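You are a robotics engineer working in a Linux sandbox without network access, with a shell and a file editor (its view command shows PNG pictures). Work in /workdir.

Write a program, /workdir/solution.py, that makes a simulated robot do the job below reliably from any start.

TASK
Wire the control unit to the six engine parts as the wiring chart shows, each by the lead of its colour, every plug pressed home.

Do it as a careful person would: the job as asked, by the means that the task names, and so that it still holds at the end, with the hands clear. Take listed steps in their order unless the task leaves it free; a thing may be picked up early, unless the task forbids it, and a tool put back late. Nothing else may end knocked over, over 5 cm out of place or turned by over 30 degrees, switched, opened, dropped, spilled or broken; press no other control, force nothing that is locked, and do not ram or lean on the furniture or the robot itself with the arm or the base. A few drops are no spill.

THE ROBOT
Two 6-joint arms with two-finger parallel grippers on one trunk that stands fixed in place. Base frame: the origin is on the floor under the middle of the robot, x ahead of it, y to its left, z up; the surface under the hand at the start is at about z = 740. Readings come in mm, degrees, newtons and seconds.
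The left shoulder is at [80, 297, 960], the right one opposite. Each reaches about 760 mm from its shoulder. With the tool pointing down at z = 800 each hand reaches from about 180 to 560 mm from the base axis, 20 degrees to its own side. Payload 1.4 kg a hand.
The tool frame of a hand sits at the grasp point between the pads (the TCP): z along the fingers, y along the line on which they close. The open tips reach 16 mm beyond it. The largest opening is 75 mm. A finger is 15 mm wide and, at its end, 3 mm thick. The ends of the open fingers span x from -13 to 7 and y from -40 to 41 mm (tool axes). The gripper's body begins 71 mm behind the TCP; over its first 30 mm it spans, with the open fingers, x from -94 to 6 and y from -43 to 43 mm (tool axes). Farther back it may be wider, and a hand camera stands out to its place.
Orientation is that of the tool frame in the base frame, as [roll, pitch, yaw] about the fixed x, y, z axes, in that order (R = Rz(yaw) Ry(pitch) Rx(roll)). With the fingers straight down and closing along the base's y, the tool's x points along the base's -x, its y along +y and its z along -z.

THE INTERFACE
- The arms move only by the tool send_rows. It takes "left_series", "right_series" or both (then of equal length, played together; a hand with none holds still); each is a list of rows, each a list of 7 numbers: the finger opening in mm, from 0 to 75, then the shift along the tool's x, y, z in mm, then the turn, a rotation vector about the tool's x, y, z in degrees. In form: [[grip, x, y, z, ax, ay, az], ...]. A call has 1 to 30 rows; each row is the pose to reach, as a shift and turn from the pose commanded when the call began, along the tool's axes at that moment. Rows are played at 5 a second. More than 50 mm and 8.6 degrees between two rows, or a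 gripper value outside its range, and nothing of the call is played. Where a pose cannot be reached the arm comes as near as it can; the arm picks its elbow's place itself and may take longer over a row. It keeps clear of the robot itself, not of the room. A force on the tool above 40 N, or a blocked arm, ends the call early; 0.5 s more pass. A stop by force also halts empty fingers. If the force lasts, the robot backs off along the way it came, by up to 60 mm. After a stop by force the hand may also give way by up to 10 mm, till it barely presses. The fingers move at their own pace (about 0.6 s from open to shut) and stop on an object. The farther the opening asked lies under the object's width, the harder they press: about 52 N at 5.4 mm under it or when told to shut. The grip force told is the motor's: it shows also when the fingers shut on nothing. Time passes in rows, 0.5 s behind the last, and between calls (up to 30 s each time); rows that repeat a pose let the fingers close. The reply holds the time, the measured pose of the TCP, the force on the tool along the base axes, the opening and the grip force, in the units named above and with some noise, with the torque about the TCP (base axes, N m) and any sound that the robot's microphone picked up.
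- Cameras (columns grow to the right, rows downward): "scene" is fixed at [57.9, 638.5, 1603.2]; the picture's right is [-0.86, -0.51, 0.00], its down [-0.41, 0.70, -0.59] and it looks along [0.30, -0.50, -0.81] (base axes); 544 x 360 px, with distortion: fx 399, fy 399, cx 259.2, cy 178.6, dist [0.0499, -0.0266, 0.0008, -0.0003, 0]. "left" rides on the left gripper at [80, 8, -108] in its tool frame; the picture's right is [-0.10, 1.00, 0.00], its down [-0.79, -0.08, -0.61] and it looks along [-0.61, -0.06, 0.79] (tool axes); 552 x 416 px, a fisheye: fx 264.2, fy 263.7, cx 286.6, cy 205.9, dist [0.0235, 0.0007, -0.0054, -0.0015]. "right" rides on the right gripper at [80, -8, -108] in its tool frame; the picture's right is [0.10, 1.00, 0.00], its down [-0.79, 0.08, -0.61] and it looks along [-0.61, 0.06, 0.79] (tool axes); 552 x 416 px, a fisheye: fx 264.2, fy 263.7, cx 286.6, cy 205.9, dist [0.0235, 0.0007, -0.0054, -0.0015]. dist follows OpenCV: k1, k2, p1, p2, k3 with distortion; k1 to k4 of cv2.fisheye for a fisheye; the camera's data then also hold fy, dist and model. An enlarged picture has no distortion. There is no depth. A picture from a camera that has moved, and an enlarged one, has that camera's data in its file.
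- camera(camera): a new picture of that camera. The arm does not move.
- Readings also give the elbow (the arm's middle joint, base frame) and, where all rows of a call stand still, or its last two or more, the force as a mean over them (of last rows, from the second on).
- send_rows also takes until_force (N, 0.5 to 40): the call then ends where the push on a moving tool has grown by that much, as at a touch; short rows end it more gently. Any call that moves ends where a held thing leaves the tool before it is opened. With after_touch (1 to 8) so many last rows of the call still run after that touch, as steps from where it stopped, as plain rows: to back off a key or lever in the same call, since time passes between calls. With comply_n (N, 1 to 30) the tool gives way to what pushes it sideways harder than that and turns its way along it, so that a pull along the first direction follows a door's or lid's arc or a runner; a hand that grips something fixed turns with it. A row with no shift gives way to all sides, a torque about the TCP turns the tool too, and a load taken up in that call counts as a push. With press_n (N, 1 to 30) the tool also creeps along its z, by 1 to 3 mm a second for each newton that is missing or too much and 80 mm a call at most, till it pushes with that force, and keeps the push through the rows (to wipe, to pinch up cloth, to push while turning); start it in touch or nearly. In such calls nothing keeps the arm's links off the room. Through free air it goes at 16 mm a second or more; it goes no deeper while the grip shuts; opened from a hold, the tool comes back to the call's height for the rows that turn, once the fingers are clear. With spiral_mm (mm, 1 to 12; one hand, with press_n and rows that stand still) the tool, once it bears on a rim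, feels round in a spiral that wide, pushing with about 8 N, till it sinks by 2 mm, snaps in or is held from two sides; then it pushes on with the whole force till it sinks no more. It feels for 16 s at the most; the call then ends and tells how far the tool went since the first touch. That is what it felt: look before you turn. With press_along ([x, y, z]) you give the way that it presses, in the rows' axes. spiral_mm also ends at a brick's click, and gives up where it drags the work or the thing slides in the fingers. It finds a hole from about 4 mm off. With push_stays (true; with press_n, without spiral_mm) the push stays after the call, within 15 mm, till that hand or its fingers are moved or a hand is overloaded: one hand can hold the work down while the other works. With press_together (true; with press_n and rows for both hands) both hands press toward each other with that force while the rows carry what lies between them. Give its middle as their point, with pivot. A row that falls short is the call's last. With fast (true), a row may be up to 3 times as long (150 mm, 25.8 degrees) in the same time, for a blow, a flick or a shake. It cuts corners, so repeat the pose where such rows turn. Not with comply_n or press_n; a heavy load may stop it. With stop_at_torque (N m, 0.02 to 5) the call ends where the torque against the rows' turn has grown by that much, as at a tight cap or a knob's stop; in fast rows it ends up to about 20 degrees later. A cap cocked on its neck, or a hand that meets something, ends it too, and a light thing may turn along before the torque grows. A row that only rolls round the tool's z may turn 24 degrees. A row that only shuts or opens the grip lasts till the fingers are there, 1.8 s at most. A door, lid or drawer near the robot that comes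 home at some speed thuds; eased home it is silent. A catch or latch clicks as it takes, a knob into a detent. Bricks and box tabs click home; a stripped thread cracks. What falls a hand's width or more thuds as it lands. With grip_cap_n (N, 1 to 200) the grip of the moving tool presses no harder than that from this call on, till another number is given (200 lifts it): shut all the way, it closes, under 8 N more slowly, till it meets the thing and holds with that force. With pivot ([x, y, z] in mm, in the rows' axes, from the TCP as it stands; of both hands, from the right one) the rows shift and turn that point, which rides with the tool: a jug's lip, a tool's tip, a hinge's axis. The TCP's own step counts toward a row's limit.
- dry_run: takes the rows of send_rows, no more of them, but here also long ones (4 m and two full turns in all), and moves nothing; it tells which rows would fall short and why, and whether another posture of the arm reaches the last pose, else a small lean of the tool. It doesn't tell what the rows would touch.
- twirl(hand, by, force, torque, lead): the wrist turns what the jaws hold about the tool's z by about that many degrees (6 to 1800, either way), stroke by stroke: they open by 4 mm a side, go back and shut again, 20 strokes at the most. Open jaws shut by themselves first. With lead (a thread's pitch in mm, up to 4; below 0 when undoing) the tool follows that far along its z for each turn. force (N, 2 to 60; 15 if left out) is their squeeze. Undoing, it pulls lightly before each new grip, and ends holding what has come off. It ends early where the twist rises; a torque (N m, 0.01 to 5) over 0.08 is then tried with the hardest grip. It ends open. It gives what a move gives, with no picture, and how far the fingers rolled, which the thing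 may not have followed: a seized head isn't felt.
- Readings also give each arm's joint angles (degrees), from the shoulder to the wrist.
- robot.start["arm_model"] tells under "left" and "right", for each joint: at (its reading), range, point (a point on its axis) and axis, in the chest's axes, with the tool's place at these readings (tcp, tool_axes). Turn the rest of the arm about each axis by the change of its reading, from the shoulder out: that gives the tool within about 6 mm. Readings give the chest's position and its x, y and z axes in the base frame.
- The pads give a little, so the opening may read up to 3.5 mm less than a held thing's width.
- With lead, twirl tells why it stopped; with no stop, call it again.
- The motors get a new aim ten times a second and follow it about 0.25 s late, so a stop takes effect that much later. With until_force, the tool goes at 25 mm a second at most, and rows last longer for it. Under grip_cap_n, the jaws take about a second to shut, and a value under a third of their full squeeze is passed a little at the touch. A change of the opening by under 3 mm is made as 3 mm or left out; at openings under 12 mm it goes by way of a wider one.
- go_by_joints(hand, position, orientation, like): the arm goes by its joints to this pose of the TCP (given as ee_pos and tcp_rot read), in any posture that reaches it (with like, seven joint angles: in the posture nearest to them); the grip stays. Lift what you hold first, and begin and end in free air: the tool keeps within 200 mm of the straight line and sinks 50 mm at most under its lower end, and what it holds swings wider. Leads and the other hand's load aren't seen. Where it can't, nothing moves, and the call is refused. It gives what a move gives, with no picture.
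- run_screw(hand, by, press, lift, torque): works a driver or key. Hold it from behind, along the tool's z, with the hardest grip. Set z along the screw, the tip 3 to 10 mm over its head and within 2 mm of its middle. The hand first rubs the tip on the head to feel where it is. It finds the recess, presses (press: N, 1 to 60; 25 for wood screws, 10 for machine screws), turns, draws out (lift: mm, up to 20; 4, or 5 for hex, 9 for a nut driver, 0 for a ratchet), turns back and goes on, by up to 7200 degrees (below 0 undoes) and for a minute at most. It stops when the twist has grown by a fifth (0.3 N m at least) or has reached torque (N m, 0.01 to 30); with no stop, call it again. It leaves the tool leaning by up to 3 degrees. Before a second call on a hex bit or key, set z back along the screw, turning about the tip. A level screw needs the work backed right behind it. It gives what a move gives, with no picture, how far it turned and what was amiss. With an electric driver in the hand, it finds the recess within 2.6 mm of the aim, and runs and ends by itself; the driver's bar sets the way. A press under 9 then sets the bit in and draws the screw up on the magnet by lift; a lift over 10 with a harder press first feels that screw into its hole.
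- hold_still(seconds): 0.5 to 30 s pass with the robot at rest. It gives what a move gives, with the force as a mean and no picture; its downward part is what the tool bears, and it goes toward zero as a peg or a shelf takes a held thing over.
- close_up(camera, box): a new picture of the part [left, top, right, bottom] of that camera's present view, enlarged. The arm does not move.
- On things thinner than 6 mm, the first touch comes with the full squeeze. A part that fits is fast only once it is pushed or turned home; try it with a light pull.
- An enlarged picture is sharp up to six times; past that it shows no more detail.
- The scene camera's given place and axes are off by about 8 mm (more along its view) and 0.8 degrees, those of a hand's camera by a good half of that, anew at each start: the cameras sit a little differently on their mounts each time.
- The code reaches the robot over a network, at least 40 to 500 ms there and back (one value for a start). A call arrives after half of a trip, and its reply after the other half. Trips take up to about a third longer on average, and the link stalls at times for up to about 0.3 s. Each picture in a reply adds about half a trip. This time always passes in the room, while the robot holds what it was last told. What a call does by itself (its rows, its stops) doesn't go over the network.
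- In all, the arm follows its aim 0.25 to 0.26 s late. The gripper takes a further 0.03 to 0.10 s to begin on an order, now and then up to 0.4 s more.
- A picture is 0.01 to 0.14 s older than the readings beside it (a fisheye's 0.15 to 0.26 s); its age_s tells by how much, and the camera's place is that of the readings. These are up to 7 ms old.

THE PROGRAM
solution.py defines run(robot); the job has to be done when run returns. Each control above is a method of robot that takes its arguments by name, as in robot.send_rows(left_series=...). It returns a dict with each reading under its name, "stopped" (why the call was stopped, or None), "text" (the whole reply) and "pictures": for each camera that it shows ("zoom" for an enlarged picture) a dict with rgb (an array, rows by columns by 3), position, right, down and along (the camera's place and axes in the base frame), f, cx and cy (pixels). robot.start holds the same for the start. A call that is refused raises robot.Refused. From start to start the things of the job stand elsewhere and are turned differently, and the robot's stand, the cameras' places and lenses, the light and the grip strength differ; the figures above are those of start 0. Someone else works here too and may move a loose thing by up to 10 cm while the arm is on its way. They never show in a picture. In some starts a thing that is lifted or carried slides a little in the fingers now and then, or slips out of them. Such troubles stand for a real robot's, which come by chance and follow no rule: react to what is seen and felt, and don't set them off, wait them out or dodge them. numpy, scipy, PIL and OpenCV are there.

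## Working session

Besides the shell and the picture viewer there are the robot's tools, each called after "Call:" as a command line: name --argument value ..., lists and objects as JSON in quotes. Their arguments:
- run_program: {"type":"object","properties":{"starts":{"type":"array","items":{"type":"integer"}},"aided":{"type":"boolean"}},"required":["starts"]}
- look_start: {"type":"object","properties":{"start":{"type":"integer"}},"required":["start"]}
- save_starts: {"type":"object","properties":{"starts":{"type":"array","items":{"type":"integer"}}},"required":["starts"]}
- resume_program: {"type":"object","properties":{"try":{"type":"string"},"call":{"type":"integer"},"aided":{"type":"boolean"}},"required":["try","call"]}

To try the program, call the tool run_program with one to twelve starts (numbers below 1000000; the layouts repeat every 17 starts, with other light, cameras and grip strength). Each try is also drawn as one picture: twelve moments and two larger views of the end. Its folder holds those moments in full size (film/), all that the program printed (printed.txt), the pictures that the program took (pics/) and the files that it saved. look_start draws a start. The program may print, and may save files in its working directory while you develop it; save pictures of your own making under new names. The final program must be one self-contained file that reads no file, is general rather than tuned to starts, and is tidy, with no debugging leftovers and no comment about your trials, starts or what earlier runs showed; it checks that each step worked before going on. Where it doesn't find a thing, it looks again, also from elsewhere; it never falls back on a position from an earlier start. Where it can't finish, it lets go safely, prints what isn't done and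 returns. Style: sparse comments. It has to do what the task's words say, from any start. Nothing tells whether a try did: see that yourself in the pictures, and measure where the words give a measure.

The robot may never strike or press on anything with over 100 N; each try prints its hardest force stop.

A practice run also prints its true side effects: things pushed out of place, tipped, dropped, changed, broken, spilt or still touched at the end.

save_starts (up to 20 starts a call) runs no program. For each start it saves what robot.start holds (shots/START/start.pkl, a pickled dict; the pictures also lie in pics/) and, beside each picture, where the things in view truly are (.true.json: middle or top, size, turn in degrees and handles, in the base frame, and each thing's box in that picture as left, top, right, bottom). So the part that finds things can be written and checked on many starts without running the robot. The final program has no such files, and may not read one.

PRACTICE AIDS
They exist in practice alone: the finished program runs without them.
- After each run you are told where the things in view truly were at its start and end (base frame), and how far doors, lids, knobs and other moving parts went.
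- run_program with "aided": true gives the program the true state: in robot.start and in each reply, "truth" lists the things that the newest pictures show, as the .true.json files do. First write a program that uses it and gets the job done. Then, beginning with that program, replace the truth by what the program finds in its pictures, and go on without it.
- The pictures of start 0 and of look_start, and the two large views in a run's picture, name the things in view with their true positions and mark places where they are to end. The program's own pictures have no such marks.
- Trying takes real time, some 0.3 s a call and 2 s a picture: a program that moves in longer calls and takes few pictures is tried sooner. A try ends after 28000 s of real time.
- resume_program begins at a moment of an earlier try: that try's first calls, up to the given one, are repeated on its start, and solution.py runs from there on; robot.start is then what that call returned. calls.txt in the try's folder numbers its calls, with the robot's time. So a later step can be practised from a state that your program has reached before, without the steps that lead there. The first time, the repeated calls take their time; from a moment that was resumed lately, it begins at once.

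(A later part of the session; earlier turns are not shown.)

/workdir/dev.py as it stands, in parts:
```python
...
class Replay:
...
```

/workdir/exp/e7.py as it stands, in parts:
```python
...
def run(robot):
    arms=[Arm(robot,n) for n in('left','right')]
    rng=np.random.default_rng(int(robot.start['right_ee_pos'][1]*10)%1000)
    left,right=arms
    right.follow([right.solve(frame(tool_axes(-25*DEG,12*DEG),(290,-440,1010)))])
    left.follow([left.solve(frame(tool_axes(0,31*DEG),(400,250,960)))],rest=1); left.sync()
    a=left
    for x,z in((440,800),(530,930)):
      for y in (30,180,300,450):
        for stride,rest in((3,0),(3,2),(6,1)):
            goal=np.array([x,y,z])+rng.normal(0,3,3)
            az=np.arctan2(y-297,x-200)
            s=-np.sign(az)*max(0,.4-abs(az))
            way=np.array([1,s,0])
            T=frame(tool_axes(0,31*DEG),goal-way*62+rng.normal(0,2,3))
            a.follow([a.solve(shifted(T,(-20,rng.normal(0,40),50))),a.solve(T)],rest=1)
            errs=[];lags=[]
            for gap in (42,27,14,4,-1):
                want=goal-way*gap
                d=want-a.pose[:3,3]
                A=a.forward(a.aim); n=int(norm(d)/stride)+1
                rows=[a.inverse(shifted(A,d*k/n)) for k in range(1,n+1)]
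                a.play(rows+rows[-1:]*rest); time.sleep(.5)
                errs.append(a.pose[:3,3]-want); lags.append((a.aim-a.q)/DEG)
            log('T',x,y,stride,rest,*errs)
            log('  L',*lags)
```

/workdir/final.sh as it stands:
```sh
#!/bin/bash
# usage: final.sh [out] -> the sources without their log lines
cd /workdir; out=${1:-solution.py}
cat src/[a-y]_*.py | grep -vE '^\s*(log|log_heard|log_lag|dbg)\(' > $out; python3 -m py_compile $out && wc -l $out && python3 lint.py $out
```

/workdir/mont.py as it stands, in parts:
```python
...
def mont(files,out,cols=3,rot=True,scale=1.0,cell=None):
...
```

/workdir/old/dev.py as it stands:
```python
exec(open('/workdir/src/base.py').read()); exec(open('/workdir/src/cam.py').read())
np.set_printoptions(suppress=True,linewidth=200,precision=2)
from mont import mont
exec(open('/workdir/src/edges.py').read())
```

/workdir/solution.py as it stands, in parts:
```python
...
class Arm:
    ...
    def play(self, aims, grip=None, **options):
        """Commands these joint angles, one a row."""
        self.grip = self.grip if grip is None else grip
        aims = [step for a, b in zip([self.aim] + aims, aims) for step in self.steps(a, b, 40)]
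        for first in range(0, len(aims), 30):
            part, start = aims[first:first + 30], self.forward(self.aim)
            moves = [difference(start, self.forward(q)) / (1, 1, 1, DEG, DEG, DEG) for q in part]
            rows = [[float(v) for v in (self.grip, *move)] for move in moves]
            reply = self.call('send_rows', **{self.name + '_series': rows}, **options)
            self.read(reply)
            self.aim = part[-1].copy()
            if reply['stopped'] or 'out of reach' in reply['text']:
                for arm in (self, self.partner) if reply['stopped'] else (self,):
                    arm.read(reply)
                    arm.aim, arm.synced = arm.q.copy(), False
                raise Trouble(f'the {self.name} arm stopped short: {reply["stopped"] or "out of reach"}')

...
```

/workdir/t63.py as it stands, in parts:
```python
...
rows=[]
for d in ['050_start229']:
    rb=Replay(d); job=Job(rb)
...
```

```bash
cd /workdir; python3 - <<'E'
from dev import *
rb=Replay('050_start229')
for i,(nm,kw,r) in enumerate(rb.calls):
    t=r.get('text','') if isinstance(r,dict) else ''
    if i>1279 and 'out of reach' in t:
        k=t.index('out of reach'); print(i,r['right_ee_pos'],r['right_joint angles'],t[k:k+160])
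E
./final.sh; cp -r src old/src051; cp solution.py old/final051.py; sed -n 1,60p solution.py
```

```text
1304 [250.4, -116.2, 766.6] [40.2, 43.2, 0.0, 103.8, 67.3, 70.9, -117.7] out of reach, approached as far as the arm can: row 3 (row 3: joint 6 at its end (1 is at the shoulder); short by 5.0 mm and 1.0 degrees)
right joints allow a t
2342 solution.py
unused top ['run']
unused methods []
unused attrs set()
"""Wires the control unit to the six engine parts, one plug at a time.

Lengths are in mm and angles in radians. The bench frame has its origin in the
middle of the row of socket mouths, x into the sockets and z up. A plug's frame
has its origin in the middle of its body, x along its nose and y across its width.
"""
from collections import Counter, namedtuple
from contextlib import suppress
from functools import partial
from itertools import islice, repeat

import cv2
import numpy as np
from scipy.ndimage import gaussian_filter1d
from scipy.spatial import ConvexHull
from scipy.spatial.transform import Rotation

DEG = np.pi / 180
TABLE = 740.
SOCKET_HEIGHT = 47.
# Where the sockets lie along the bench, and the two sockets that the wiring chart gives each lead.
SOCKETS = {'PEDAL': 362., 'AIR': 266., 'OXYGEN': 176., '1': 100., '2': 60., '3': 20., '4': -20.,
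           '5': -60., '6': -100., 'CRANK': -176., 'COIL': -258., 'THROTTLE': -362.}
CHART = {'blue': ('1', 'AIR'), 'red': ('2', 'PEDAL'), 'yellow': ('3', 'CRANK'),
         'green': ('4', 'OXYGEN'), 'orange': ('5', 'THROTTLE'), 'white': ('6', 'COIL')}
COLOURS = {name: colour for colour, names in CHART.items() for name in names}
BODY = np.array([12., 10., 7.])  # half the size of a plug's body
NOSE_TIP = 22.
WOOD = np.array([170., 125., 72.])
X, Y, Z = np.eye(3)


class Trouble(Exception):
    """A step did not work; the caller looks again and retries."""


# ---------------------------------------------------------------- geometry

def norm(v, **kw):
    return np.linalg.norm(v, axis=-1, **kw)


def unit(v):
    return v / np.maximum(norm(v, keepdims=True), 1e-12)


def ramp(v, zero, one):
    return np.clip((v - zero) / (one - zero), 0, 1)


def wrap(angle):
    return (angle + np.pi) % (2 * np.pi) - np.pi


def turn(v):
    return cv2.Rodrigues(np.asarray(v, float))[0]


def about(axis, angle):
    c, s = np.cos(angle), np.sin(angle)
```

Call:
run_program --starts '[238,239,240,241,242,243,244,245,246,247,248,249]'

```text
start 238: the program ran to its end; ended at 1619 s after 978 calls; force stops 0; side effects: none; picture: runs/051_start238/film.png
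truly, at the start (base frame, mm): blue lead middle [372.0, -159.0, 743.0]; blue plug middle [356.0, -31.0, 747.0], turned -3.0 degrees; blue plug middle [402.0, -33.0, 747.0], turned -3.0 degrees; red lead middle [444.0, 46.0, 743.0]; red plug middle [372.0, 155.0, 747.0], turned 23.0 degrees; red plug middle [414.0, 173.0, 747.0], turned 23.0 degrees; yellow lead middle [289.0, -153.0, 743.0]; yellow plug middle [265.0, -25.0, 747.0], turned 0.0 degrees; yellow plug middle [311.0, -25.0, 747.0], turned 0.0 degrees; green lead middle [248.0, 459.0, 743.0]; green plug middle [246.0, 329.0, 747.0], turned -171.0 degrees; green plug middle [291.0, 336.0, 747.0], turned -171.0 degrees; orange lead middle [279.0, 235.0, 743.0]; orange plug middle [258.0, 128.0, 747.0], turned 170.0 degrees; orange plug middle [304.0, 120.0, 747.0], turned 170.0 degrees; white lead middle [377.0, 429.0, 743.0]
truly, at the end (base frame, mm): blue lead middle [383.0, 335.0, 771.0]; blue plug middle [479.0, 406.0, 788.0], turned -90.0 degrees; blue plug middle [479.0, 240.0, 788.0], turned -90.0 degrees; red lead middle [382.0, 354.0, 762.0]; red plug middle [479.0, 502.0, 788.0], turned -89.0 degrees; red plug middle [479.0, 200.0, 788.0], turned -90.0 degrees; yellow lead middle [361.0, 63.0, 765.0]; yellow plug middle [479.0, 160.0, 788.0], turned -90.0 degrees; yellow plug middle [479.0, -36.0, 788.0], turned -90.0 degrees; green lead middle [362.0, 219.0, 764.0]; green plug middle [479.0, 120.0, 788.0], turned -90.0 degrees; green plug middle [479.0, 316.0, 788.0], turned -90.0 degrees; orange lead middle [381.0, -71.0, 774.0]; orange plug middle [479.0, 80.0, 788.0], turned 90.0 degrees; orange plug middle [479.0, -222.0, 788.0], turned 90.0 degrees; white lead middle [358.0, -36.0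, 764.0]
Trying again: the right arm stopped short: stopped in row 6 (right hand): the held thing left the tool; the commanded pose is now the measured one.
Pressing the plug in socket 2 again.
All twelve plugs are home.

start 239: the program ran to its end; ended at 1521 s after 969 calls; force stops 0; side effects: none; picture: runs/051_start239/film.png
truly, at the start (base frame, mm): blue lead middle [426.0, -221.0, 743.0]; blue plug middle [454.0, -94.0, 747.0], turned -23.0 degrees; blue plug middle [497.0, -112.0, 747.0], turned -23.0 degrees; red lead middle [497.0, 116.0, 743.0]; red plug middle [442.0, 234.0, 747.0], turned 15.0 degrees; red plug middle [486.0, 246.0, 747.0], turned 15.0 degrees; yellow lead middle [295.0, -236.0, 743.0]; yellow plug middle [320.0, -108.0, 747.0], turned -22.0 degrees; yellow plug middle [363.0, -125.0, 747.0], turned -22.0 degrees; green lead middle [410.0, 472.0, 745.0]; green plug middle [323.0, 376.0, 747.0], turned 147.0 degrees; green plug middle [360.0, 352.0, 748.0], turned 146.0 degrees; orange lead middle [247.0, 114.0, 741.0]; orange plug middle [287.0, -10.0, 747.0], turned -152.0 degrees; orange plug middle [327.0, 11.0, 747.0], turned -152.0 degrees; white lead middle [379.0, 466.0, 744.0]
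truly, at the end (base frame, mm): blue lead middle [422.0, 322.0, 765.0]; blue plug middle [529.0, 240.0, 788.0], turned -90.0 degrees; blue plug middle [529.0, 406.0, 788.0], turned -90.0 degrees; red lead middle [462.0, 340.0, 772.0]; red plug middle [529.0, 502.0, 788.0], turned -90.0 degrees; red plug middle [529.0, 200.0, 788.0], turned -90.0 degrees; yellow lead middle [412.0, 62.0, 763.0]; yellow plug middle [529.0, 160.0, 788.0], turned -90.0 degrees; yellow plug middle [529.0, -36.0, 788.0], turned -90.0 degrees; green lead middle [415.0, 203.0, 763.0]; green plug middle [529.0, 120.0, 788.0], turned -90.0 degrees; green plug middle [529.0, 316.0, 788.0], turned -90.0 degrees; orange lead middle [427.0, -67.0, 773.0]; orange plug middle [529.0, -222.0, 788.0], turned -90.0 degrees; orange plug middle [529.0, 80.0, 788.0], turned -89.0 degrees; white lead middle [408.0, -40.0, 766.0]
Trying again: the fingers did not get the red cable alone.
All twelve plugs are home.

start 240: the program ran to its end; ended at 2038 s after 1147 calls; force stops 0; side effects: none; picture: runs/051_start240/film.png
truly, at the start (base frame, mm): blue lead middle [473.0, -142.0, 772.0]; blue plug middle [431.0, -33.0, 747.0], turned 13.0 degrees; blue plug middle [475.0, -21.0, 747.0], turned 14.0 degrees; red lead middle [400.0, 77.0, 743.0]; red plug middle [325.0, 183.0, 747.0], turned 25.0 degrees; red plug middle [367.0, 203.0, 747.0], turned 25.0 degrees; yellow lead middle [369.0, -155.0, 743.0]; yellow plug middle [326.0, -32.0, 747.0], turned 9.0 degrees; yellow plug middle [372.0, -25.0, 747.0], turned 9.0 degrees; green lead middle [294.0, 451.0, 743.0]; green plug middle [255.0, 327.0, 747.0], turned 173.0 degrees; green plug middle [301.0, 321.0,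 747.0], turned 173.0 degrees; orange lead middle [219.0, 244.0, 743.0]; orange plug middle [230.0, 114.0, 747.0], turned -165.0 degrees; orange plug middle [274.0, 126.0, 747.0], turned -165.0 degrees; white lead middle [463.0, 422.0, 743.0]
truly, at the end (base frame, mm): blue lead middle [362.0, 324.0, 761.0]; blue plug middle [479.0, 406.0, 788.0], turned -90.0 degrees; blue plug middle [479.0, 240.0, 788.0], turned 90.0 degrees; red lead middle [404.0, 351.0, 765.0]; red plug middle [479.0, 200.0, 788.0], turned -90.0 degrees; red plug middle [479.0, 502.0, 788.0], turned -89.0 degrees; yellow lead middle [362.0, 63.0, 763.0]; yellow plug middle [479.0, 160.0, 788.0], turned -90.0 degrees; yellow plug middle [479.0, -36.0, 788.0], turned -91.0 degrees; green lead middle [362.0, 214.0, 766.0]; green plug middle [479.0, 120.0, 788.0], turned -90.0 degrees; green plug middle [479.0, 316.0, 788.0], turned -90.0 degrees; orange lead middle [382.0, -68.0, 775.0]; orange plug middle [479.0, -222.0, 788.0], turned -90.0 degrees; orange plug middle [479.0, 80.0, 788.0], turned -90.0 degrees; white lead middle [358.0, -45.0, 763.0]
Trying again: no way to move the blue lead.
Trying again: the blue plug did not tip over.
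Trying again: the blue plug is not held squarely.
Trying again: no way to move the blue lead.
Trying again: the blue plug is not held squarely.
Trying again: the blue plug did not tip over.
Trying again: no way to move the orange lead.
Trying again: the orange plug is not held squarely.
Pressing the plug in socket OXYGEN again.
All twelve plugs are home.

start 241: the program ran to its end; ended at 1394 s after 882 calls; force stops 0; side effects: none; picture: runs/051_start241/film.png
truly, at the start (base frame, mm): blue lead middle [426.0, -199.0, 743.0]; blue plug middle [422.0, -68.0, 747.0], turned -3.0 degrees; blue plug middle [459.0, -76.0, 747.0], turned -9.0 degrees; red lead middle [429.0, 94.0, 743.0]; red plug middle [411.0, 222.0, 747.0], turned -2.0 degrees; red plug middle [457.0, 221.0, 747.0], turned -2.0 degrees; yellow lead middle [359.0, -187.0, 744.0]; yellow plug middle [319.0, -60.0, 747.0], turned 11.0 degrees; yellow plug middle [363.0, -60.0, 747.0], turned 12.0 degrees; green lead middle [332.0, 506.0, 743.0]; green plug middle [305.0, 379.0, 747.0], turned 178.0 degrees; green plug middle [351.0, 377.0, 747.0], turned 178.0 degrees; orange lead middle [284.0, 277.0, 743.0]; orange plug middle [310.0, 150.0, 747.0], turned -158.0 degrees; orange plug middle [353.0, 167.0, 747.0], turned -158.0 degrees; white lead middle [383.0, 439.0, 743.0]
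truly, at the end (base frame, mm): blue lead middle [423.0, 326.0, 765.0]; blue plug middle [529.0, 240.0, 788.0], turned -90.0 degrees; blue plug middle [529.0, 406.0, 788.0], turned -90.0 degrees; red lead middle [429.0, 350.0, 766.0]; red plug middle [529.0, 502.0, 788.0], turned -90.0 degrees; red plug middle [529.0, 200.0, 788.0], turned -91.0 degrees; yellow lead middle [412.0, 62.0, 766.0]; yellow plug middle [529.0, 160.0, 788.0], turned -90.0 degrees; yellow plug middle [529.0, -36.0, 788.0], turned -90.0 degrees; green lead middle [412.0, 220.0, 764.0]; green plug middle [529.0, 120.0, 788.0], turned -90.0 degrees; green plug middle [529.0, 316.0, 788.0], turned -90.0 degrees; orange lead middle [427.0, -71.0, 776.0]; orange plug middle [529.0, 80.0, 788.0], turned 91.0 degrees; orange plug middle [529.0, -222.0, 788.0], turned 90.0 degrees; white lead middle [412.0, -61.0, 768.0]
All twelve plugs are home.

start 242: the program ran to its end; ended at 1477 s after 878 calls; force stops 0; side effects: none; picture: runs/051_start242/film.png
truly, at the start (base frame, mm): blue lead middle [426.0, -293.0, 743.0]; blue plug middle [412.0, -164.0, 747.0], turned -4.0 degrees; blue plug middle [458.0, -167.0, 747.0], turned -4.0 degrees; red lead middle [426.0, -13.0, 743.0]; red plug middle [418.0, 117.0, 747.0], turned -7.0 degrees; red plug middle [464.0, 112.0, 747.0], turned -7.0 degrees; yellow lead middle [279.0, -256.0, 743.0]; yellow plug middle [297.0, -127.0, 747.0], turned -18.0 degrees; yellow plug middle [341.0, -141.0, 747.0], turned -18.0 degrees; green lead middle [353.0, 457.0, 743.0]; green plug middle [317.0, 332.0, 747.0], turned 174.0 degrees; green plug middle [362.0, 327.0, 747.0], turned 174.0 degrees; orange lead middle [293.0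, 206.0, 743.0]; orange plug middle [295.0, 76.0, 747.0], turned -169.0 degrees; orange plug middle [340.0, 85.0, 747.0], turned -169.0 degrees; white lead middle [425.0, 379.0, 743.0]
truly, at the end (base frame, mm): blue lead middle [422.0, 271.0, 765.0]; blue plug middle [529.0, 190.0, 788.0], turned -90.0 degrees; blue plug middle [529.0, 356.0, 788.0], turned -90.0 degrees; red lead middle [431.0, 301.0, 765.0]; red plug middle [529.0, 452.0, 788.0], turned -90.0 degrees; red plug middle [529.0, 150.0, 788.0], turned -90.0 degrees; yellow lead middle [412.0, 12.0, 764.0]; yellow plug middle [529.0, 110.0, 788.0], turned -90.0 degrees; yellow plug middle [529.0, -86.0, 788.0], turned -90.0 degrees; green lead middle [412.0, 169.0, 764.0]; green plug middle [529.0, 70.0, 788.0], turned -90.0 degrees; green plug middle [529.0, 266.0, 788.0], turned -90.0 degrees; orange lead middle [428.0, -122.0, 774.0]; orange plug middle [529.0, 30.0, 788.0], turned 91.0 degrees; orange plug middle [529.0, -272.0, 788.0], turned 90.0 degrees; white lead middle [408.0, -93.0, 764.0]
Trying again: the orange plug does not go into socket THROTTLE.
All twelve plugs are home.

start 243: the program ran to its end; ended at 1719 s after 1009 calls; force stops 1, the hardest at 40 N; side effects: none; picture: runs/051_start243/film.png
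truly, at the start (base frame, mm): blue lead middle [352.0, -324.0, 743.0]; blue plug middle [392.0, -201.0, 747.0], turned -27.0 degrees; blue plug middle [433.0, -222.0, 747.0], turned -27.0 degrees; red lead middle [408.0, -74.0, 743.0]; red plug middle [332.0, 32.0, 747.0], turned 26.0 degrees; red plug middle [373.0, 52.0, 747.0], turned 26.0 degrees; yellow lead middle [267.0, -322.0, 743.0]; yellow plug middle [264.0, -191.0, 747.0], turned -4.0 degrees; yellow plug middle [307.0, -200.0, 747.0], turned -14.0 degrees; green lead middle [260.0, 375.0, 743.0]; green plug middle [262.0, 245.0, 747.0], turned -169.0 degrees; green plug middle [307.0, 253.0, 747.0], turned -169.0 degrees; orange lead middle [304.0, 16.0, 743.0]; orange plug middle [299.0, -107.0, 747.0], turned 174.0 degrees; orange plug middle [345.0, -112.0, 747.0], turned 174.0 degrees; white lead middle [456.0, 274.0, 743.0]
truly, at the end (base frame, mm): blue lead middle [372.0, 222.0, 766.0]; blue plug middle [478.0, 140.0, 789.0], turned -91.0 degrees; blue plug middle [479.0, 306.0, 788.0], turned -90.0 degrees; red lead middle [460.0, 239.0, 772.0]; red plug middle [478.0, 99.0, 788.0], turned -88.0 degrees; red plug middle [479.0, 402.0, 788.0], turned -90.0 degrees; yellow lead middle [361.0, -38.0, 765.0]; yellow plug middle [479.0, 60.0, 788.0], turned -89.0 degrees; yellow plug middle [479.0, -136.0, 788.0], turned -90.0 degrees; green lead middle [362.0, 120.0, 764.0]; green plug middle [479.0, 20.0, 788.0], turned -91.0 degrees; green plug middle [479.0, 216.0, 788.0], turned -90.0 degrees; orange lead middle [379.0, -176.0, 776.0]; orange plug middle [479.0, -322.0, 788.0], turned -90.0 degrees; orange plug middle [479.0, -20.0, 788.0], turned -90.0 degrees; white lead middle [362.0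, -142.0, 775.0]
Trying again: the left arm stopped short: stopped in row 1 (left hand): the force on the tool passed its limit at 40 N (the readings are from after the stop); the commanded pose is now the measured one.
Trying again: the fingers do not get down beside the red plug.
Trying again: the red plug does not go into socket 2.
Pressing the plug in socket PEDAL again.
All twelve plugs are home.

start 244: the program ran to its end; ended at 1736 s after 1090 calls; force stops 1, the hardest at 40 N; side effects: none; picture: runs/051_start244/film.png
truly, at the start (base frame, mm): blue lead middle [388.0, -392.0, 743.0]; blue plug middle [431.0, -268.0, 747.0], turned -28.0 degrees; blue plug middle [469.0, -292.0, 747.0], turned -24.0 degrees; red lead middle [492.0, -120.0, 743.0]; red plug middle [414.0, -18.0, 747.0], turned 32.0 degrees; red plug middle [453.0, 6.0, 747.0], turned 32.0 degrees; yellow lead middle [364.0, -359.0, 746.0]; yellow plug middle [318.0, -234.0, 747.0], turned 8.0 degrees; yellow plug middle [367.0, -233.0, 747.0], turned 14.0 degrees; green lead middle [320.0, 284.0, 743.0]; green plug middle [282.0, 160.0, 747.0], turned 173.0 degrees; green plug middle [327.0, 155.0, 747.0], turned 173.0 degrees; orange lead middle [360.0, -16.0, 743.0]; orange plug middle [291.0, -125.0, 747.0], turned 154.0 degrees; orange plug middle [333.0, -145.0, 747.0], turned 154.0 degrees; white lead middle [524.0, 306.0, 743.0]
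truly, at the end (base frame, mm): blue lead middle [409.0, 170.0, 763.0]; blue plug middle [529.0, 256.0, 788.0], turned -90.0 degrees; blue plug middle [529.0, 90.0, 788.0], turned -90.0 degrees; red lead middle [431.0, 203.0, 765.0]; red plug middle [528.0, 351.0, 788.0], turned -89.0 degrees; red plug middle [529.0, 50.0, 788.0], turned -90.0 degrees; yellow lead middle [412.0, -90.0, 765.0]; yellow plug middle [529.0, 10.0, 788.0], turned -90.0 degrees; yellow plug middle [529.0, -186.0, 788.0], turned -90.0 degrees; green lead middle [411.0, 68.0, 764.0]; green plug middle [529.0, -30.0, 788.0], turned -90.0 degrees; green plug middle [529.0, 166.0, 788.0], turned -90.0 degrees; orange lead middle [428.0, -221.0, 771.0]; orange plug middle [529.0, -372.0, 788.0], turned -90.0 degrees; orange plug middle [529.0, -70.0, 788.0], turned -90.0 degrees; white lead middle [412.0, -169.0, 766.0]
Trying again: the fingers do not get down beside the red plug.
Trying again: the fingers do not get down beside the red plug.
Trying again: the fingers do not get down beside the red plug.
Trying again: the fingers do not get down beside the red plug.
Pressing the plug in socket 1 again.
Pressing the plug in socket PEDAL again.
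All twelve plugs are home.

start 245: the program ran to its end; ended at 1563 s after 980 calls; force stops 0; side effects: none; picture: runs/051_start245/film.png
truly, at the start (base frame, mm): blue lead middle [467.0, -323.0, 743.0]; blue plug middle [417.0, -205.0, 747.0], turned 17.0 degrees; blue plug middle [461.0, -192.0, 747.0], turned 17.0 degrees; red lead middle [405.0, 38.0, 743.0]; red plug middle [392.0, 167.0, 747.0], turned -4.0 degrees; red plug middle [438.0, 164.0, 747.0], turned -4.0 degrees; yellow lead middle [362.0, -194.0, 743.0]; yellow plug middle [277.0, -98.0, 747.0], turned 36.0 degrees; yellow plug middle [314.0, -71.0, 747.0], turned 36.0 degrees; green lead middle [284.0, 453.0, 746.0]; green plug middle [221.0, 334.0, 747.0], turned 163.0 degrees; green plug middle [276.0, 326.0, 747.0], turned 164.0 degrees; orange lead middle [282.0, 198.0, 743.0]; orange plug middle [251.0, 83.0, 747.0], turned 163.0 degrees; orange plug middle [295.0, 70.0, 747.0], turned 163.0 degrees; white lead middle [280.0, 410.0, 743.0]
truly, at the end (base frame, mm): blue lead middle [358.0, 271.0, 767.0]; blue plug middle [479.0, 356.0, 788.0], turned -90.0 degrees; blue plug middle [479.0, 190.0, 788.0], turned -90.0 degrees; red lead middle [379.0, 296.0, 768.0]; red plug middle [479.0, 452.0, 788.0], turned -90.0 degrees; red plug middle [479.0, 150.0, 788.0], turned -90.0 degrees; yellow lead middle [362.0, 14.0, 764.0]; yellow plug middle [479.0, 110.0, 788.0], turned -89.0 degrees; yellow plug middle [479.0, -86.0, 788.0], turned -90.0 degrees; green lead middle [362.0, 173.0, 767.0]; green plug middle [479.0, 70.0, 788.0], turned -90.0 degrees; green plug middle [479.0, 266.0, 788.0], turned -90.0 degrees; orange lead middle [416.0, -111.0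, 791.0]; orange plug middle [479.0, 30.0, 788.0], turned 90.0 degrees; orange plug middle [479.0, -272.0, 788.0], turned 89.0 degrees; white lead middle [359.0, -79.0, 767.0]
Trying again: the red plug is not held squarely.
Pressing the plug in socket 1 again.
All twelve plugs are home.

start 246: the program ran to its end; ended at 1939 s after 1041 calls; force stops 0; side effects: none; picture: runs/051_start246/film.png
truly, at the start (base frame, mm): blue lead middle [406.0, -219.0, 743.0]; blue plug middle [414.0, -89.0, 747.0], turned -14.0 degrees; blue plug middle [459.0, -100.0, 747.0], turned -14.0 degrees; red lead middle [338.0, 121.0, 743.0]; red plug middle [374.0, 246.0, 747.0], turned -25.0 degrees; red plug middle [416.0, 225.0, 747.0], turned -27.0 degrees; yellow lead middle [269.0, -250.0, 743.0]; yellow plug middle [256.0, -121.0, 747.0], turned -5.0 degrees; yellow plug middle [302.0, -124.0, 747.0], turned -5.0 degrees; green lead middle [230.0, 474.0, 743.0]; green plug middle [244.0, 344.0, 747.0], turned -164.0 degrees; green plug middle [288.0, 357.0, 747.0], turned -164.0 degrees; orange lead middle [334.0, 134.0, 743.0]; orange plug middle [262.0, 27.0, 747.0], turned 160.0 degrees; orange plug middle [304.0, 6.0, 747.0], turned 156.0 degrees; white lead middle [465.0, 481.0, 743.0]
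truly, at the end (base frame, mm): blue lead middle [380.0, 339.0, 776.0]; blue plug middle [479.0, 406.0, 788.0], turned -90.0 degrees; blue plug middle [479.0, 240.0, 788.0], turned -90.0 degrees; red lead middle [402.0, 353.0, 772.0]; red plug middle [479.0, 200.0, 788.0], turned -90.0 degrees; red plug middle [479.0, 502.0, 788.0], turned -90.0 degrees; yellow lead middle [362.0, 60.0, 768.0]; yellow plug middle [479.0, 160.0, 788.0], turned -90.0 degrees; yellow plug middle [479.0, -36.0, 788.0], turned -90.0 degrees; green lead middle [362.0, 221.0, 767.0]; green plug middle [479.0, 120.0, 788.0], turned -90.0 degrees; green plug middle [479.0, 316.0, 788.0], turned -90.0 degrees; orange lead middle [376.0, -70.0, 781.0]; orange plug middle [479.0, 80.0, 789.0], turned 90.0 degrees; orange plug middle [479.0, -222.0, 788.0], turned 90.0 degrees; white lead middle [358.0, -36.0, 766.0]
All twelve plugs are home.

start 247: the program ran to its end; ended at 1761 s after 1090 calls; force stops 0; side effects: none; picture: runs/051_start247/film.png
truly, at the start (base frame, mm): blue lead middle [471.0, -254.0, 743.0]; blue plug middle [436.0, -134.0, 747.0], turned 16.0 degrees; blue plug middle [481.0, -122.0, 747.0], turned 16.0 degrees; red lead middle [450.0, 15.0, 743.0]; red plug middle [386.0, 126.0, 747.0], turned 24.0 degrees; red plug middle [428.0, 145.0, 747.0], turned 24.0 degrees; yellow lead middle [264.0, -300.0, 743.0]; yellow plug middle [248.0, -171.0, 747.0], turned -3.0 degrees; yellow plug middle [294.0, -174.0, 747.0], turned -3.0 degrees; green lead middle [294.0, 395.0, 744.0]; green plug middle [235.0, 292.0, 747.0], turned 169.0 degrees; green plug middle [277.0, 256.0, 747.0], turned 169.0 degrees; orange lead middle [345.0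, 19.0, 743.0]; orange plug middle [287.0, -95.0, 747.0], turned 160.0 degrees; orange plug middle [330.0, -111.0, 747.0], turned 160.0 degrees; white lead middle [357.0, 398.0, 744.0]
truly, at the end (base frame, mm): blue lead middle [359.0, 228.0, 763.0]; blue plug middle [479.0, 306.0, 788.0], turned -90.0 degrees; blue plug middle [479.0, 140.0, 788.0], turned -90.0 degrees; red lead middle [402.0, 247.0, 768.0]; red plug middle [479.0, 100.0, 788.0], turned -90.0 degrees; red plug middle [479.0, 402.0, 788.0], turned -90.0 degrees; yellow lead middle [361.0, -37.0, 765.0]; yellow plug middle [479.0, 60.0, 788.0], turned -89.0 degrees; yellow plug middle [479.0, -136.0, 788.0], turned -90.0 degrees; green lead middle [362.0, 119.0, 765.0]; green plug middle [479.0, 20.0, 788.0], turned -90.0 degrees; green plug middle [479.0, 216.0, 788.0], turned -90.0 degrees; orange lead middle [392.0, -170.0, 775.0]; orange plug middle [479.0, -20.0, 788.0], turned -89.0 degrees; orange plug middle [479.0, -322.0, 788.0], turned -92.0 degrees; white lead middle [359.0, -130.0, 767.0]
Pressing the plug in socket THROTTLE again.
Trying again: the orange plug is not held squarely.
All twelve plugs are home.

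start 248: the program ran to its end; ended at 1638 s after 1014 calls; force stops 0; side effects: none; picture: runs/051_start248/film.png
truly, at the start (base frame, mm): blue lead middle [377.0, -283.0, 746.0]; blue plug middle [414.0, -159.0, 751.0], turned -26.0 degrees; blue plug middle [444.0, -173.0, 747.0], turned -22.0 degrees; red lead middle [407.0, -4.0, 764.0]; red plug middle [399.0, 106.0, 747.0], turned -30.0 degrees; red plug middle [439.0, 83.0, 747.0], turned -30.0 degrees; yellow lead middle [397.0, -202.0, 743.0]; yellow plug middle [375.0, -74.0, 747.0], turned -4.0 degrees; yellow plug middle [422.0, -75.0, 747.0], turned -1.0 degrees; green lead middle [390.0, 431.0, 743.0]; green plug middle [319.0, 322.0, 747.0], turned 157.0 degrees; green plug middle [361.0, 304.0, 747.0], turned 157.0 degrees; orange lead middle [363.0, 136.0, 743.0]; orange plug middle [304.0, 20.0, 747.0], turned 163.0 degrees; orange plug middle [348.0, 7.0, 747.0], turned 163.0 degrees; white lead middle [478.0, 424.0, 743.0]
truly, at the end (base frame, mm): blue lead middle [421.0, 266.0, 767.0]; blue plug middle [529.0, 190.0, 788.0], turned -90.0 degrees; blue plug middle [529.0, 356.0, 788.0], turned -90.0 degrees; red lead middle [442.0, 303.0, 773.0]; red plug middle [529.0, 452.0, 788.0], turned -90.0 degrees; red plug middle [529.0, 150.0, 788.0], turned -91.0 degrees; yellow lead middle [411.0, 13.0, 765.0]; yellow plug middle [529.0, 110.0, 788.0], turned -90.0 degrees; yellow plug middle [529.0, -86.0, 788.0], turned -90.0 degrees; green lead middle [411.0, 164.0, 769.0]; green plug middle [529.0, 70.0, 788.0], turned -90.0 degrees; green plug middle [529.0, 266.0, 788.0], turned -90.0 degrees; orange lead middle [427.0, -121.0, 776.0]; orange plug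 middle [529.0, 30.0, 788.0], turned 90.0 degrees; orange plug middle [529.0, -272.0, 788.0], turned 90.0 degrees; white lead middle [408.0, -89.0, 767.0]
Trying again: the fingers did not get the red cable alone.
Trying again: the fingers did not get the red cable alone.
Trying again: the fingers did not get the orange cable alone.
All twelve plugs are home.

start 249: the program ran to its end; ended at 2116 s after 1135 calls; force stops 1, the hardest at 40 N; side effects: none; picture: runs/051_start249/film.png
truly, at the start (base frame, mm): blue lead middle [486.0, -127.0, 781.0]; blue plug middle [438.0, -32.0, 747.0], turned 29.0 degrees; blue plug middle [478.0, -10.0, 747.0], turned 29.0 degrees; red lead middle [387.0, -37.0, 743.0]; red plug middle [397.0, 93.0, 747.0], turned -14.0 degrees; red plug middle [442.0, 81.0, 747.0], turned -14.0 degrees; yellow lead middle [332.0, -221.0, 743.0]; yellow plug middle [259.0, -113.0, 747.0], turned 24.0 degrees; yellow plug middle [301.0, -94.0, 747.0], turned 24.0 degrees; green lead middle [313.0, 415.0, 743.0]; green plug middle [252.0, 300.0, 747.0], turned 162.0 degrees; green plug middle [296.0, 286.0, 747.0], turned 162.0 degrees; orange lead middle [270.0, 162.0, 743.0]; orange plug middle [263.0, 32.0, 747.0], turned -173.0 degrees; orange plug middle [308.0, 38.0, 747.0], turned -173.0 degrees; white lead middle [467.0, 362.0, 769.0]
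truly, at the end (base frame, mm): blue lead middle [383.0, 264.0, 787.0]; blue plug middle [479.0, 190.0, 788.0], turned -90.0 degrees; blue plug middle [479.0, 356.0, 788.0], turned -91.0 degrees; red lead middle [380.0, 300.0, 765.0]; red plug middle [479.0, 452.0, 788.0], turned -89.0 degrees; red plug middle [479.0, 150.0, 788.0], turned -90.0 degrees; yellow lead middle [361.0, 12.0, 765.0]; yellow plug middle [479.0, 110.0, 788.0], turned -90.0 degrees; yellow plug middle [479.0, -86.0, 788.0], turned -90.0 degrees; green lead middle [362.0, 169.0, 763.0]; green plug middle [479.0, 70.0, 788.0], turned -91.0 degrees; green plug middle [479.0, 266.0, 788.0], turned -90.0 degrees; orange lead middle [378.0, -122.0, 774.0]; orange plug middle [479.0, 30.0, 788.0], turned 90.0 degrees; orange plug middle [479.0, -272.0, 788.0], turned 90.0 degrees; white lead middle [359.0, -93.0, 769.0]
Trying again: the left arm stopped short: stopped in row 1 (left hand): the force on the tool passed its limit at 40 N (the readings are from after the stop); the commanded pose is now the measured one.
Trying again: the white plug does not go into socket 6.
Pressing the plug in socket 2 again.
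All twelve plugs are home.
```

```bash
cd /workdir; cmp solution.py old/final051.py && echo same; ls runs/051_start243; ls runs/051_start243/pics | tail -30 | tr '\n' ' '; cat t52.py; tail -32 runs/051_start243/calls.txt | tr '\n' ';'
```

```text
same
calls.txt
film
film.png
pics
printed.txt
solution.py
958_zoom.json 958_zoom.png 960_zoom.json 960_zoom.png 963_zoom.json 963_zoom.png 968_right.json 968_right.png 969_zoom.json 969_zoom.png 971_zoom.json 971_zoom.png 975_zoom.json 975_zoom.png 980_zoom.json 980_zoom.png 986_right.json 986_right.png 987_zoom.json 987_zoom.png 990_zoom.json 990_zoom.png 992_zoom.json 992_zoom.png 994_zoom.json 994_zoom.png 996_zoom.json 996_zoom.png 999_zoom.json 999_zoom.png """t52.py RUN cols scale lo hi : zooms of a resumed or whole run between calls"""
from dev import *
d=glob.glob('/workdir/runs/'+sys.argv[1])[0]; start,calls=pickle.load(open(d+'/log.pkl','rb'))
fs=sorted((f for f in glob.glob(d+'/pics/*.png') if '/000_' not in f),key=lambda f:int(f.split('/')[-1].split('_')[0]))
todo=[(i,p) for i,c in enumerate(calls) if c[0] in('camera','close_up') for p in c[2].get('pictures',{}).values() if 'file' not in p]
ims=[]
for (i,p),f in zip(todo,fs[len(fs)-len(todo):]):
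    if any(int(lo)<=i+1<=int(hi) for lo,hi in zip(sys.argv[4::2],sys.argv[5::2])):
        im=cv2.imread(f)[::-1,::-1]; s=float(sys.argv[3])*416/im.shape[0]; im=cv2.resize(im,None,fx=s,fy=s,interpolation=cv2.INTER_AREA)
        im=(255*(im/255.)**.7).astype(np.uint8); cv2.putText(im,str(i+1),(3,14),0,.5,(0,255,255),2); ims.append(im)
mont(ims,'v/m.png',int(sys.argv[2]),rot=False)
978 1672.9 s send_rows;979 1674.7 s send_rows;980 1678.6 s send_rows;981 1678.7 s close_up;982 1682.6 s send_rows;983 1686.5 s send_rows;984 1686.6 s close_up;985 1688.5 s send_rows;986 1688.6 s close_up;987 1690.3 s send_rows;988 1690.4 s close_up;989 1692.1 s send_rows;990 1692.3 s close_up;991 1693.8 s send_rows;992 1693.9 s close_up;993 1695.4 s send_rows;994 1695.5 s close_up;995 1697.0 s send_rows;996 1697.1 s close_up;997 1698.7 s send_rows;998 1698.8 s close_up;999 1700.5 s send_rows;1000 1700.6 s close_up;1001 1702.5 s send_rows;1002 1702.6 s close_up;1003 1707.9 s send_rows;1004 1711.8 s send_rows;1005 1711.9 s close_up;1006 1713.8 s send_rows;1007 1714.0 s close_up;1008 1717.8 s send_rows;1009 1718.7 s send_rows;
```

View /workdir/runs/051_start243/film.png

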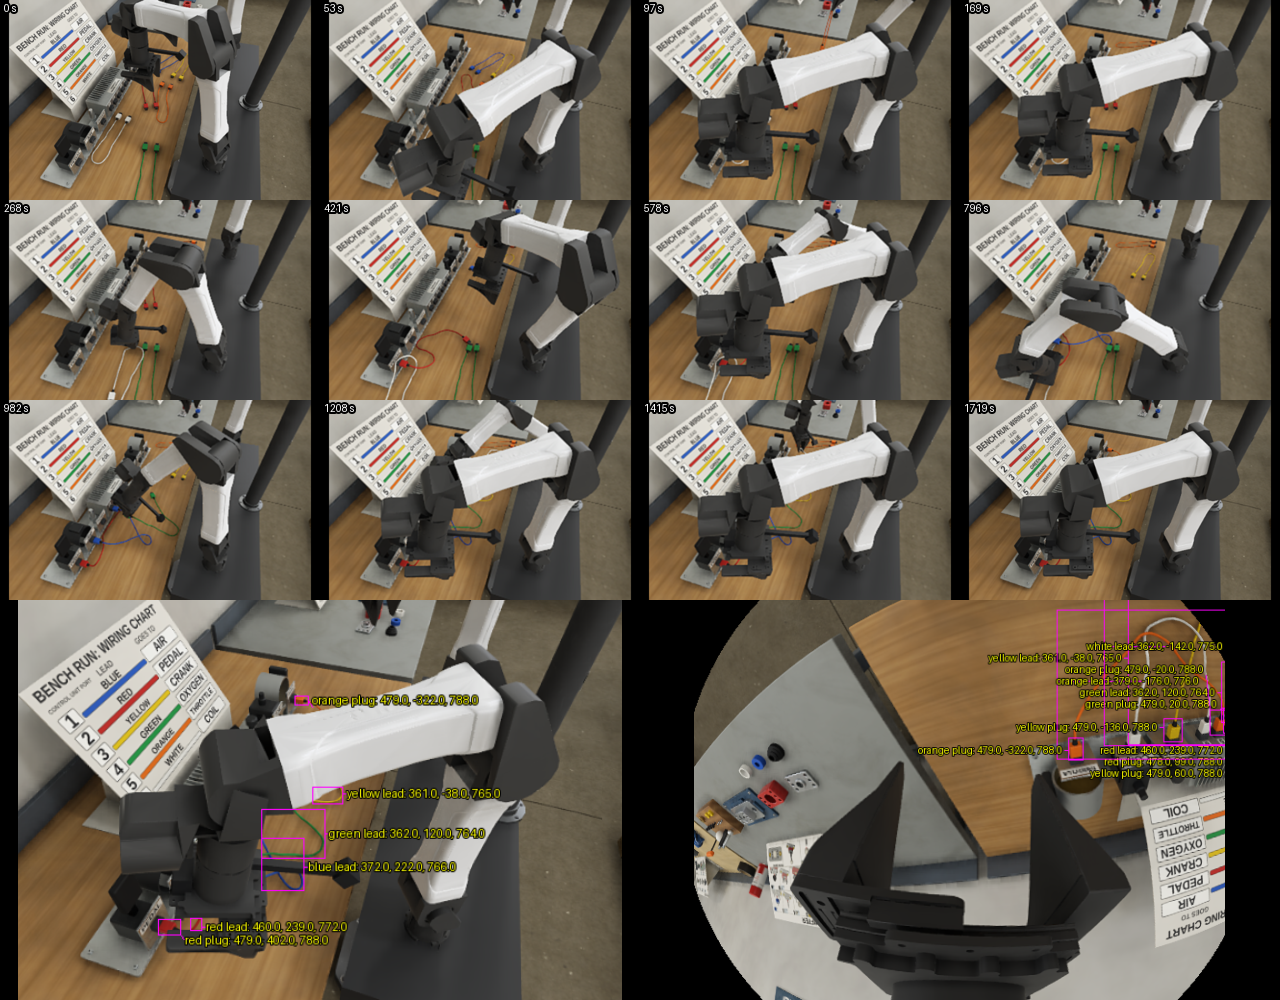

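```bash
cd /workdir; cat > t65.py <<'E'
"""t65.py cols scale RUN n ... : the last n zooms of each run"""
from dev import *
ims=[]
for r,n in zip(sys.argv[3::2],sys.argv[4::2]):
    d=glob.glob('/workdir/runs/'+r)[0]
    fs=sorted(glob.glob(d+'/pics/*_zoom.png'),key=lambda f:int(f.split('/')[-1].split('_')[0]))[-int(n):]
    for f in fs:
        im=cv2.imread(f)[::-1,::-1]; s=float(sys.argv[2])*416/im.shape[0]; im=cv2.resize(im,None,fx=s,fy=s,interpolation=cv2.INTER_AREA)
        im=(255*(im/255.)**.7).astype(np.uint8); cv2.putText(im,r[-3:]+' '+f.split('/')[-1].split('_')[0],(3,14),0,.5,(0,255,255),2); ims.append(im)
mont(ims,'v/m.png',int(sys.argv[1]),rot=False)
E
ls runs/051_start243/pics/*_zoom.png | wc -l; ls runs/051_start243/pics | sort -n | tail -8; python3 t65.py 6 .62 051_start243 12 051_start244 12
```

```text
165
1064_zoom.json
1064_zoom.png
1066_zoom.json
1066_zoom.png
1069_zoom.json
1069_zoom.png
1071_zoom.json
1071_zoom.png
```

View /workdir/v/m.png

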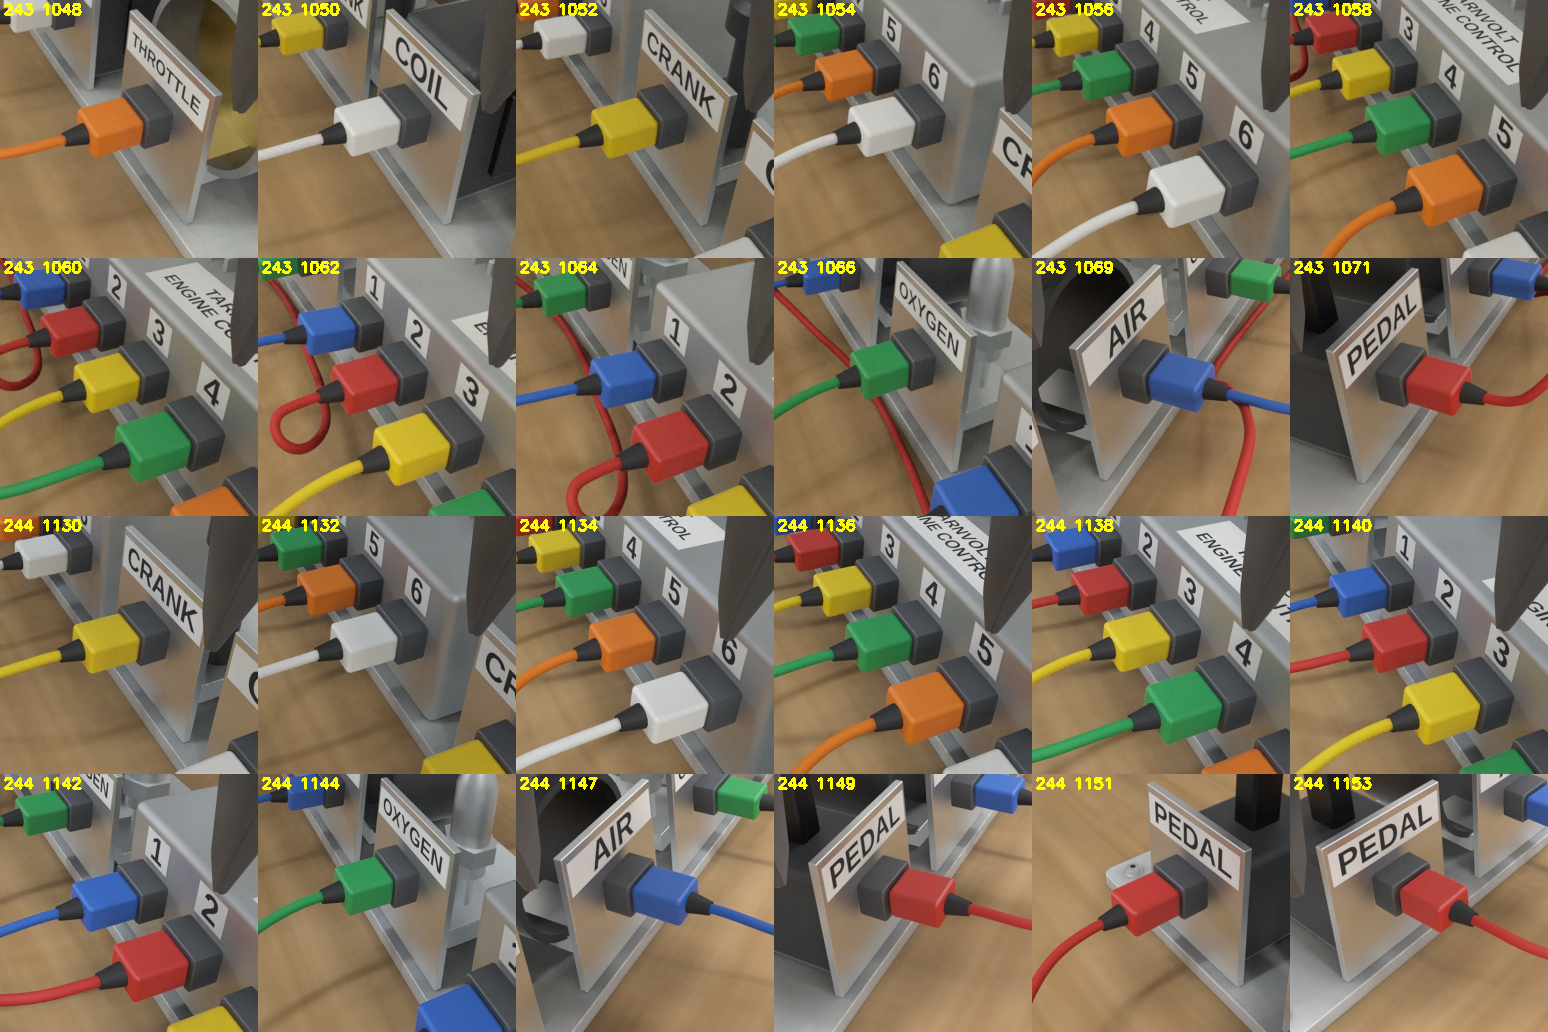

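```bash
cd /workdir; cat > t66.py <<'E'
"""t66.py RUNPREFIX : the white plugs in each run's last check"""
from dev import *
ims=[]
for d in sorted(glob.glob('/workdir/runs/'+sys.argv[1]+'_start*')):
    fs=sorted(glob.glob(d+'/pics/*_zoom.png'),key=lambda f:int(f.split('/')[-1].split('_')[0]))
    got=[]
    for f in fs[::-1][:40]:
        im=cv2.imread(f)[::-1,::-1]; h,w=im.shape[:2]
        c=im[int(h*.38):int(h*.56),int(w*.3):int(w*.7)].astype(float)
        sat=(c.max(-1)-c.min(-1))/(c.max(-1)+1); col=(sat>.68)&(c.max(-1)>60)|((c[...,2]<c[...,0]-25)|(c[...,2]<c[...,1]-20))
        if col.mean()<.06: got.append((f,im))
        if len(got)==2: break
    for f,im in got[::-1]:
        h,w=im.shape[:2]; im=im[int(h*.1):int(h*.78),int(w*.16):int(w*.84)]
        im=cv2.resize(im,(256,256),interpolation=cv2.INTER_AREA); cv2.putText(im,d[-3:]+' '+f.split('/')[-1].split('_')[0]+'/'+fs[-1].split('/')[-1].split('_')[0],(3,250),0,.5,(0,255,255),2); ims.append(im)
mont(ims,'v/m.png',6,rot=False)
E
python3 t66.py 051
```

```text
(no output)
```

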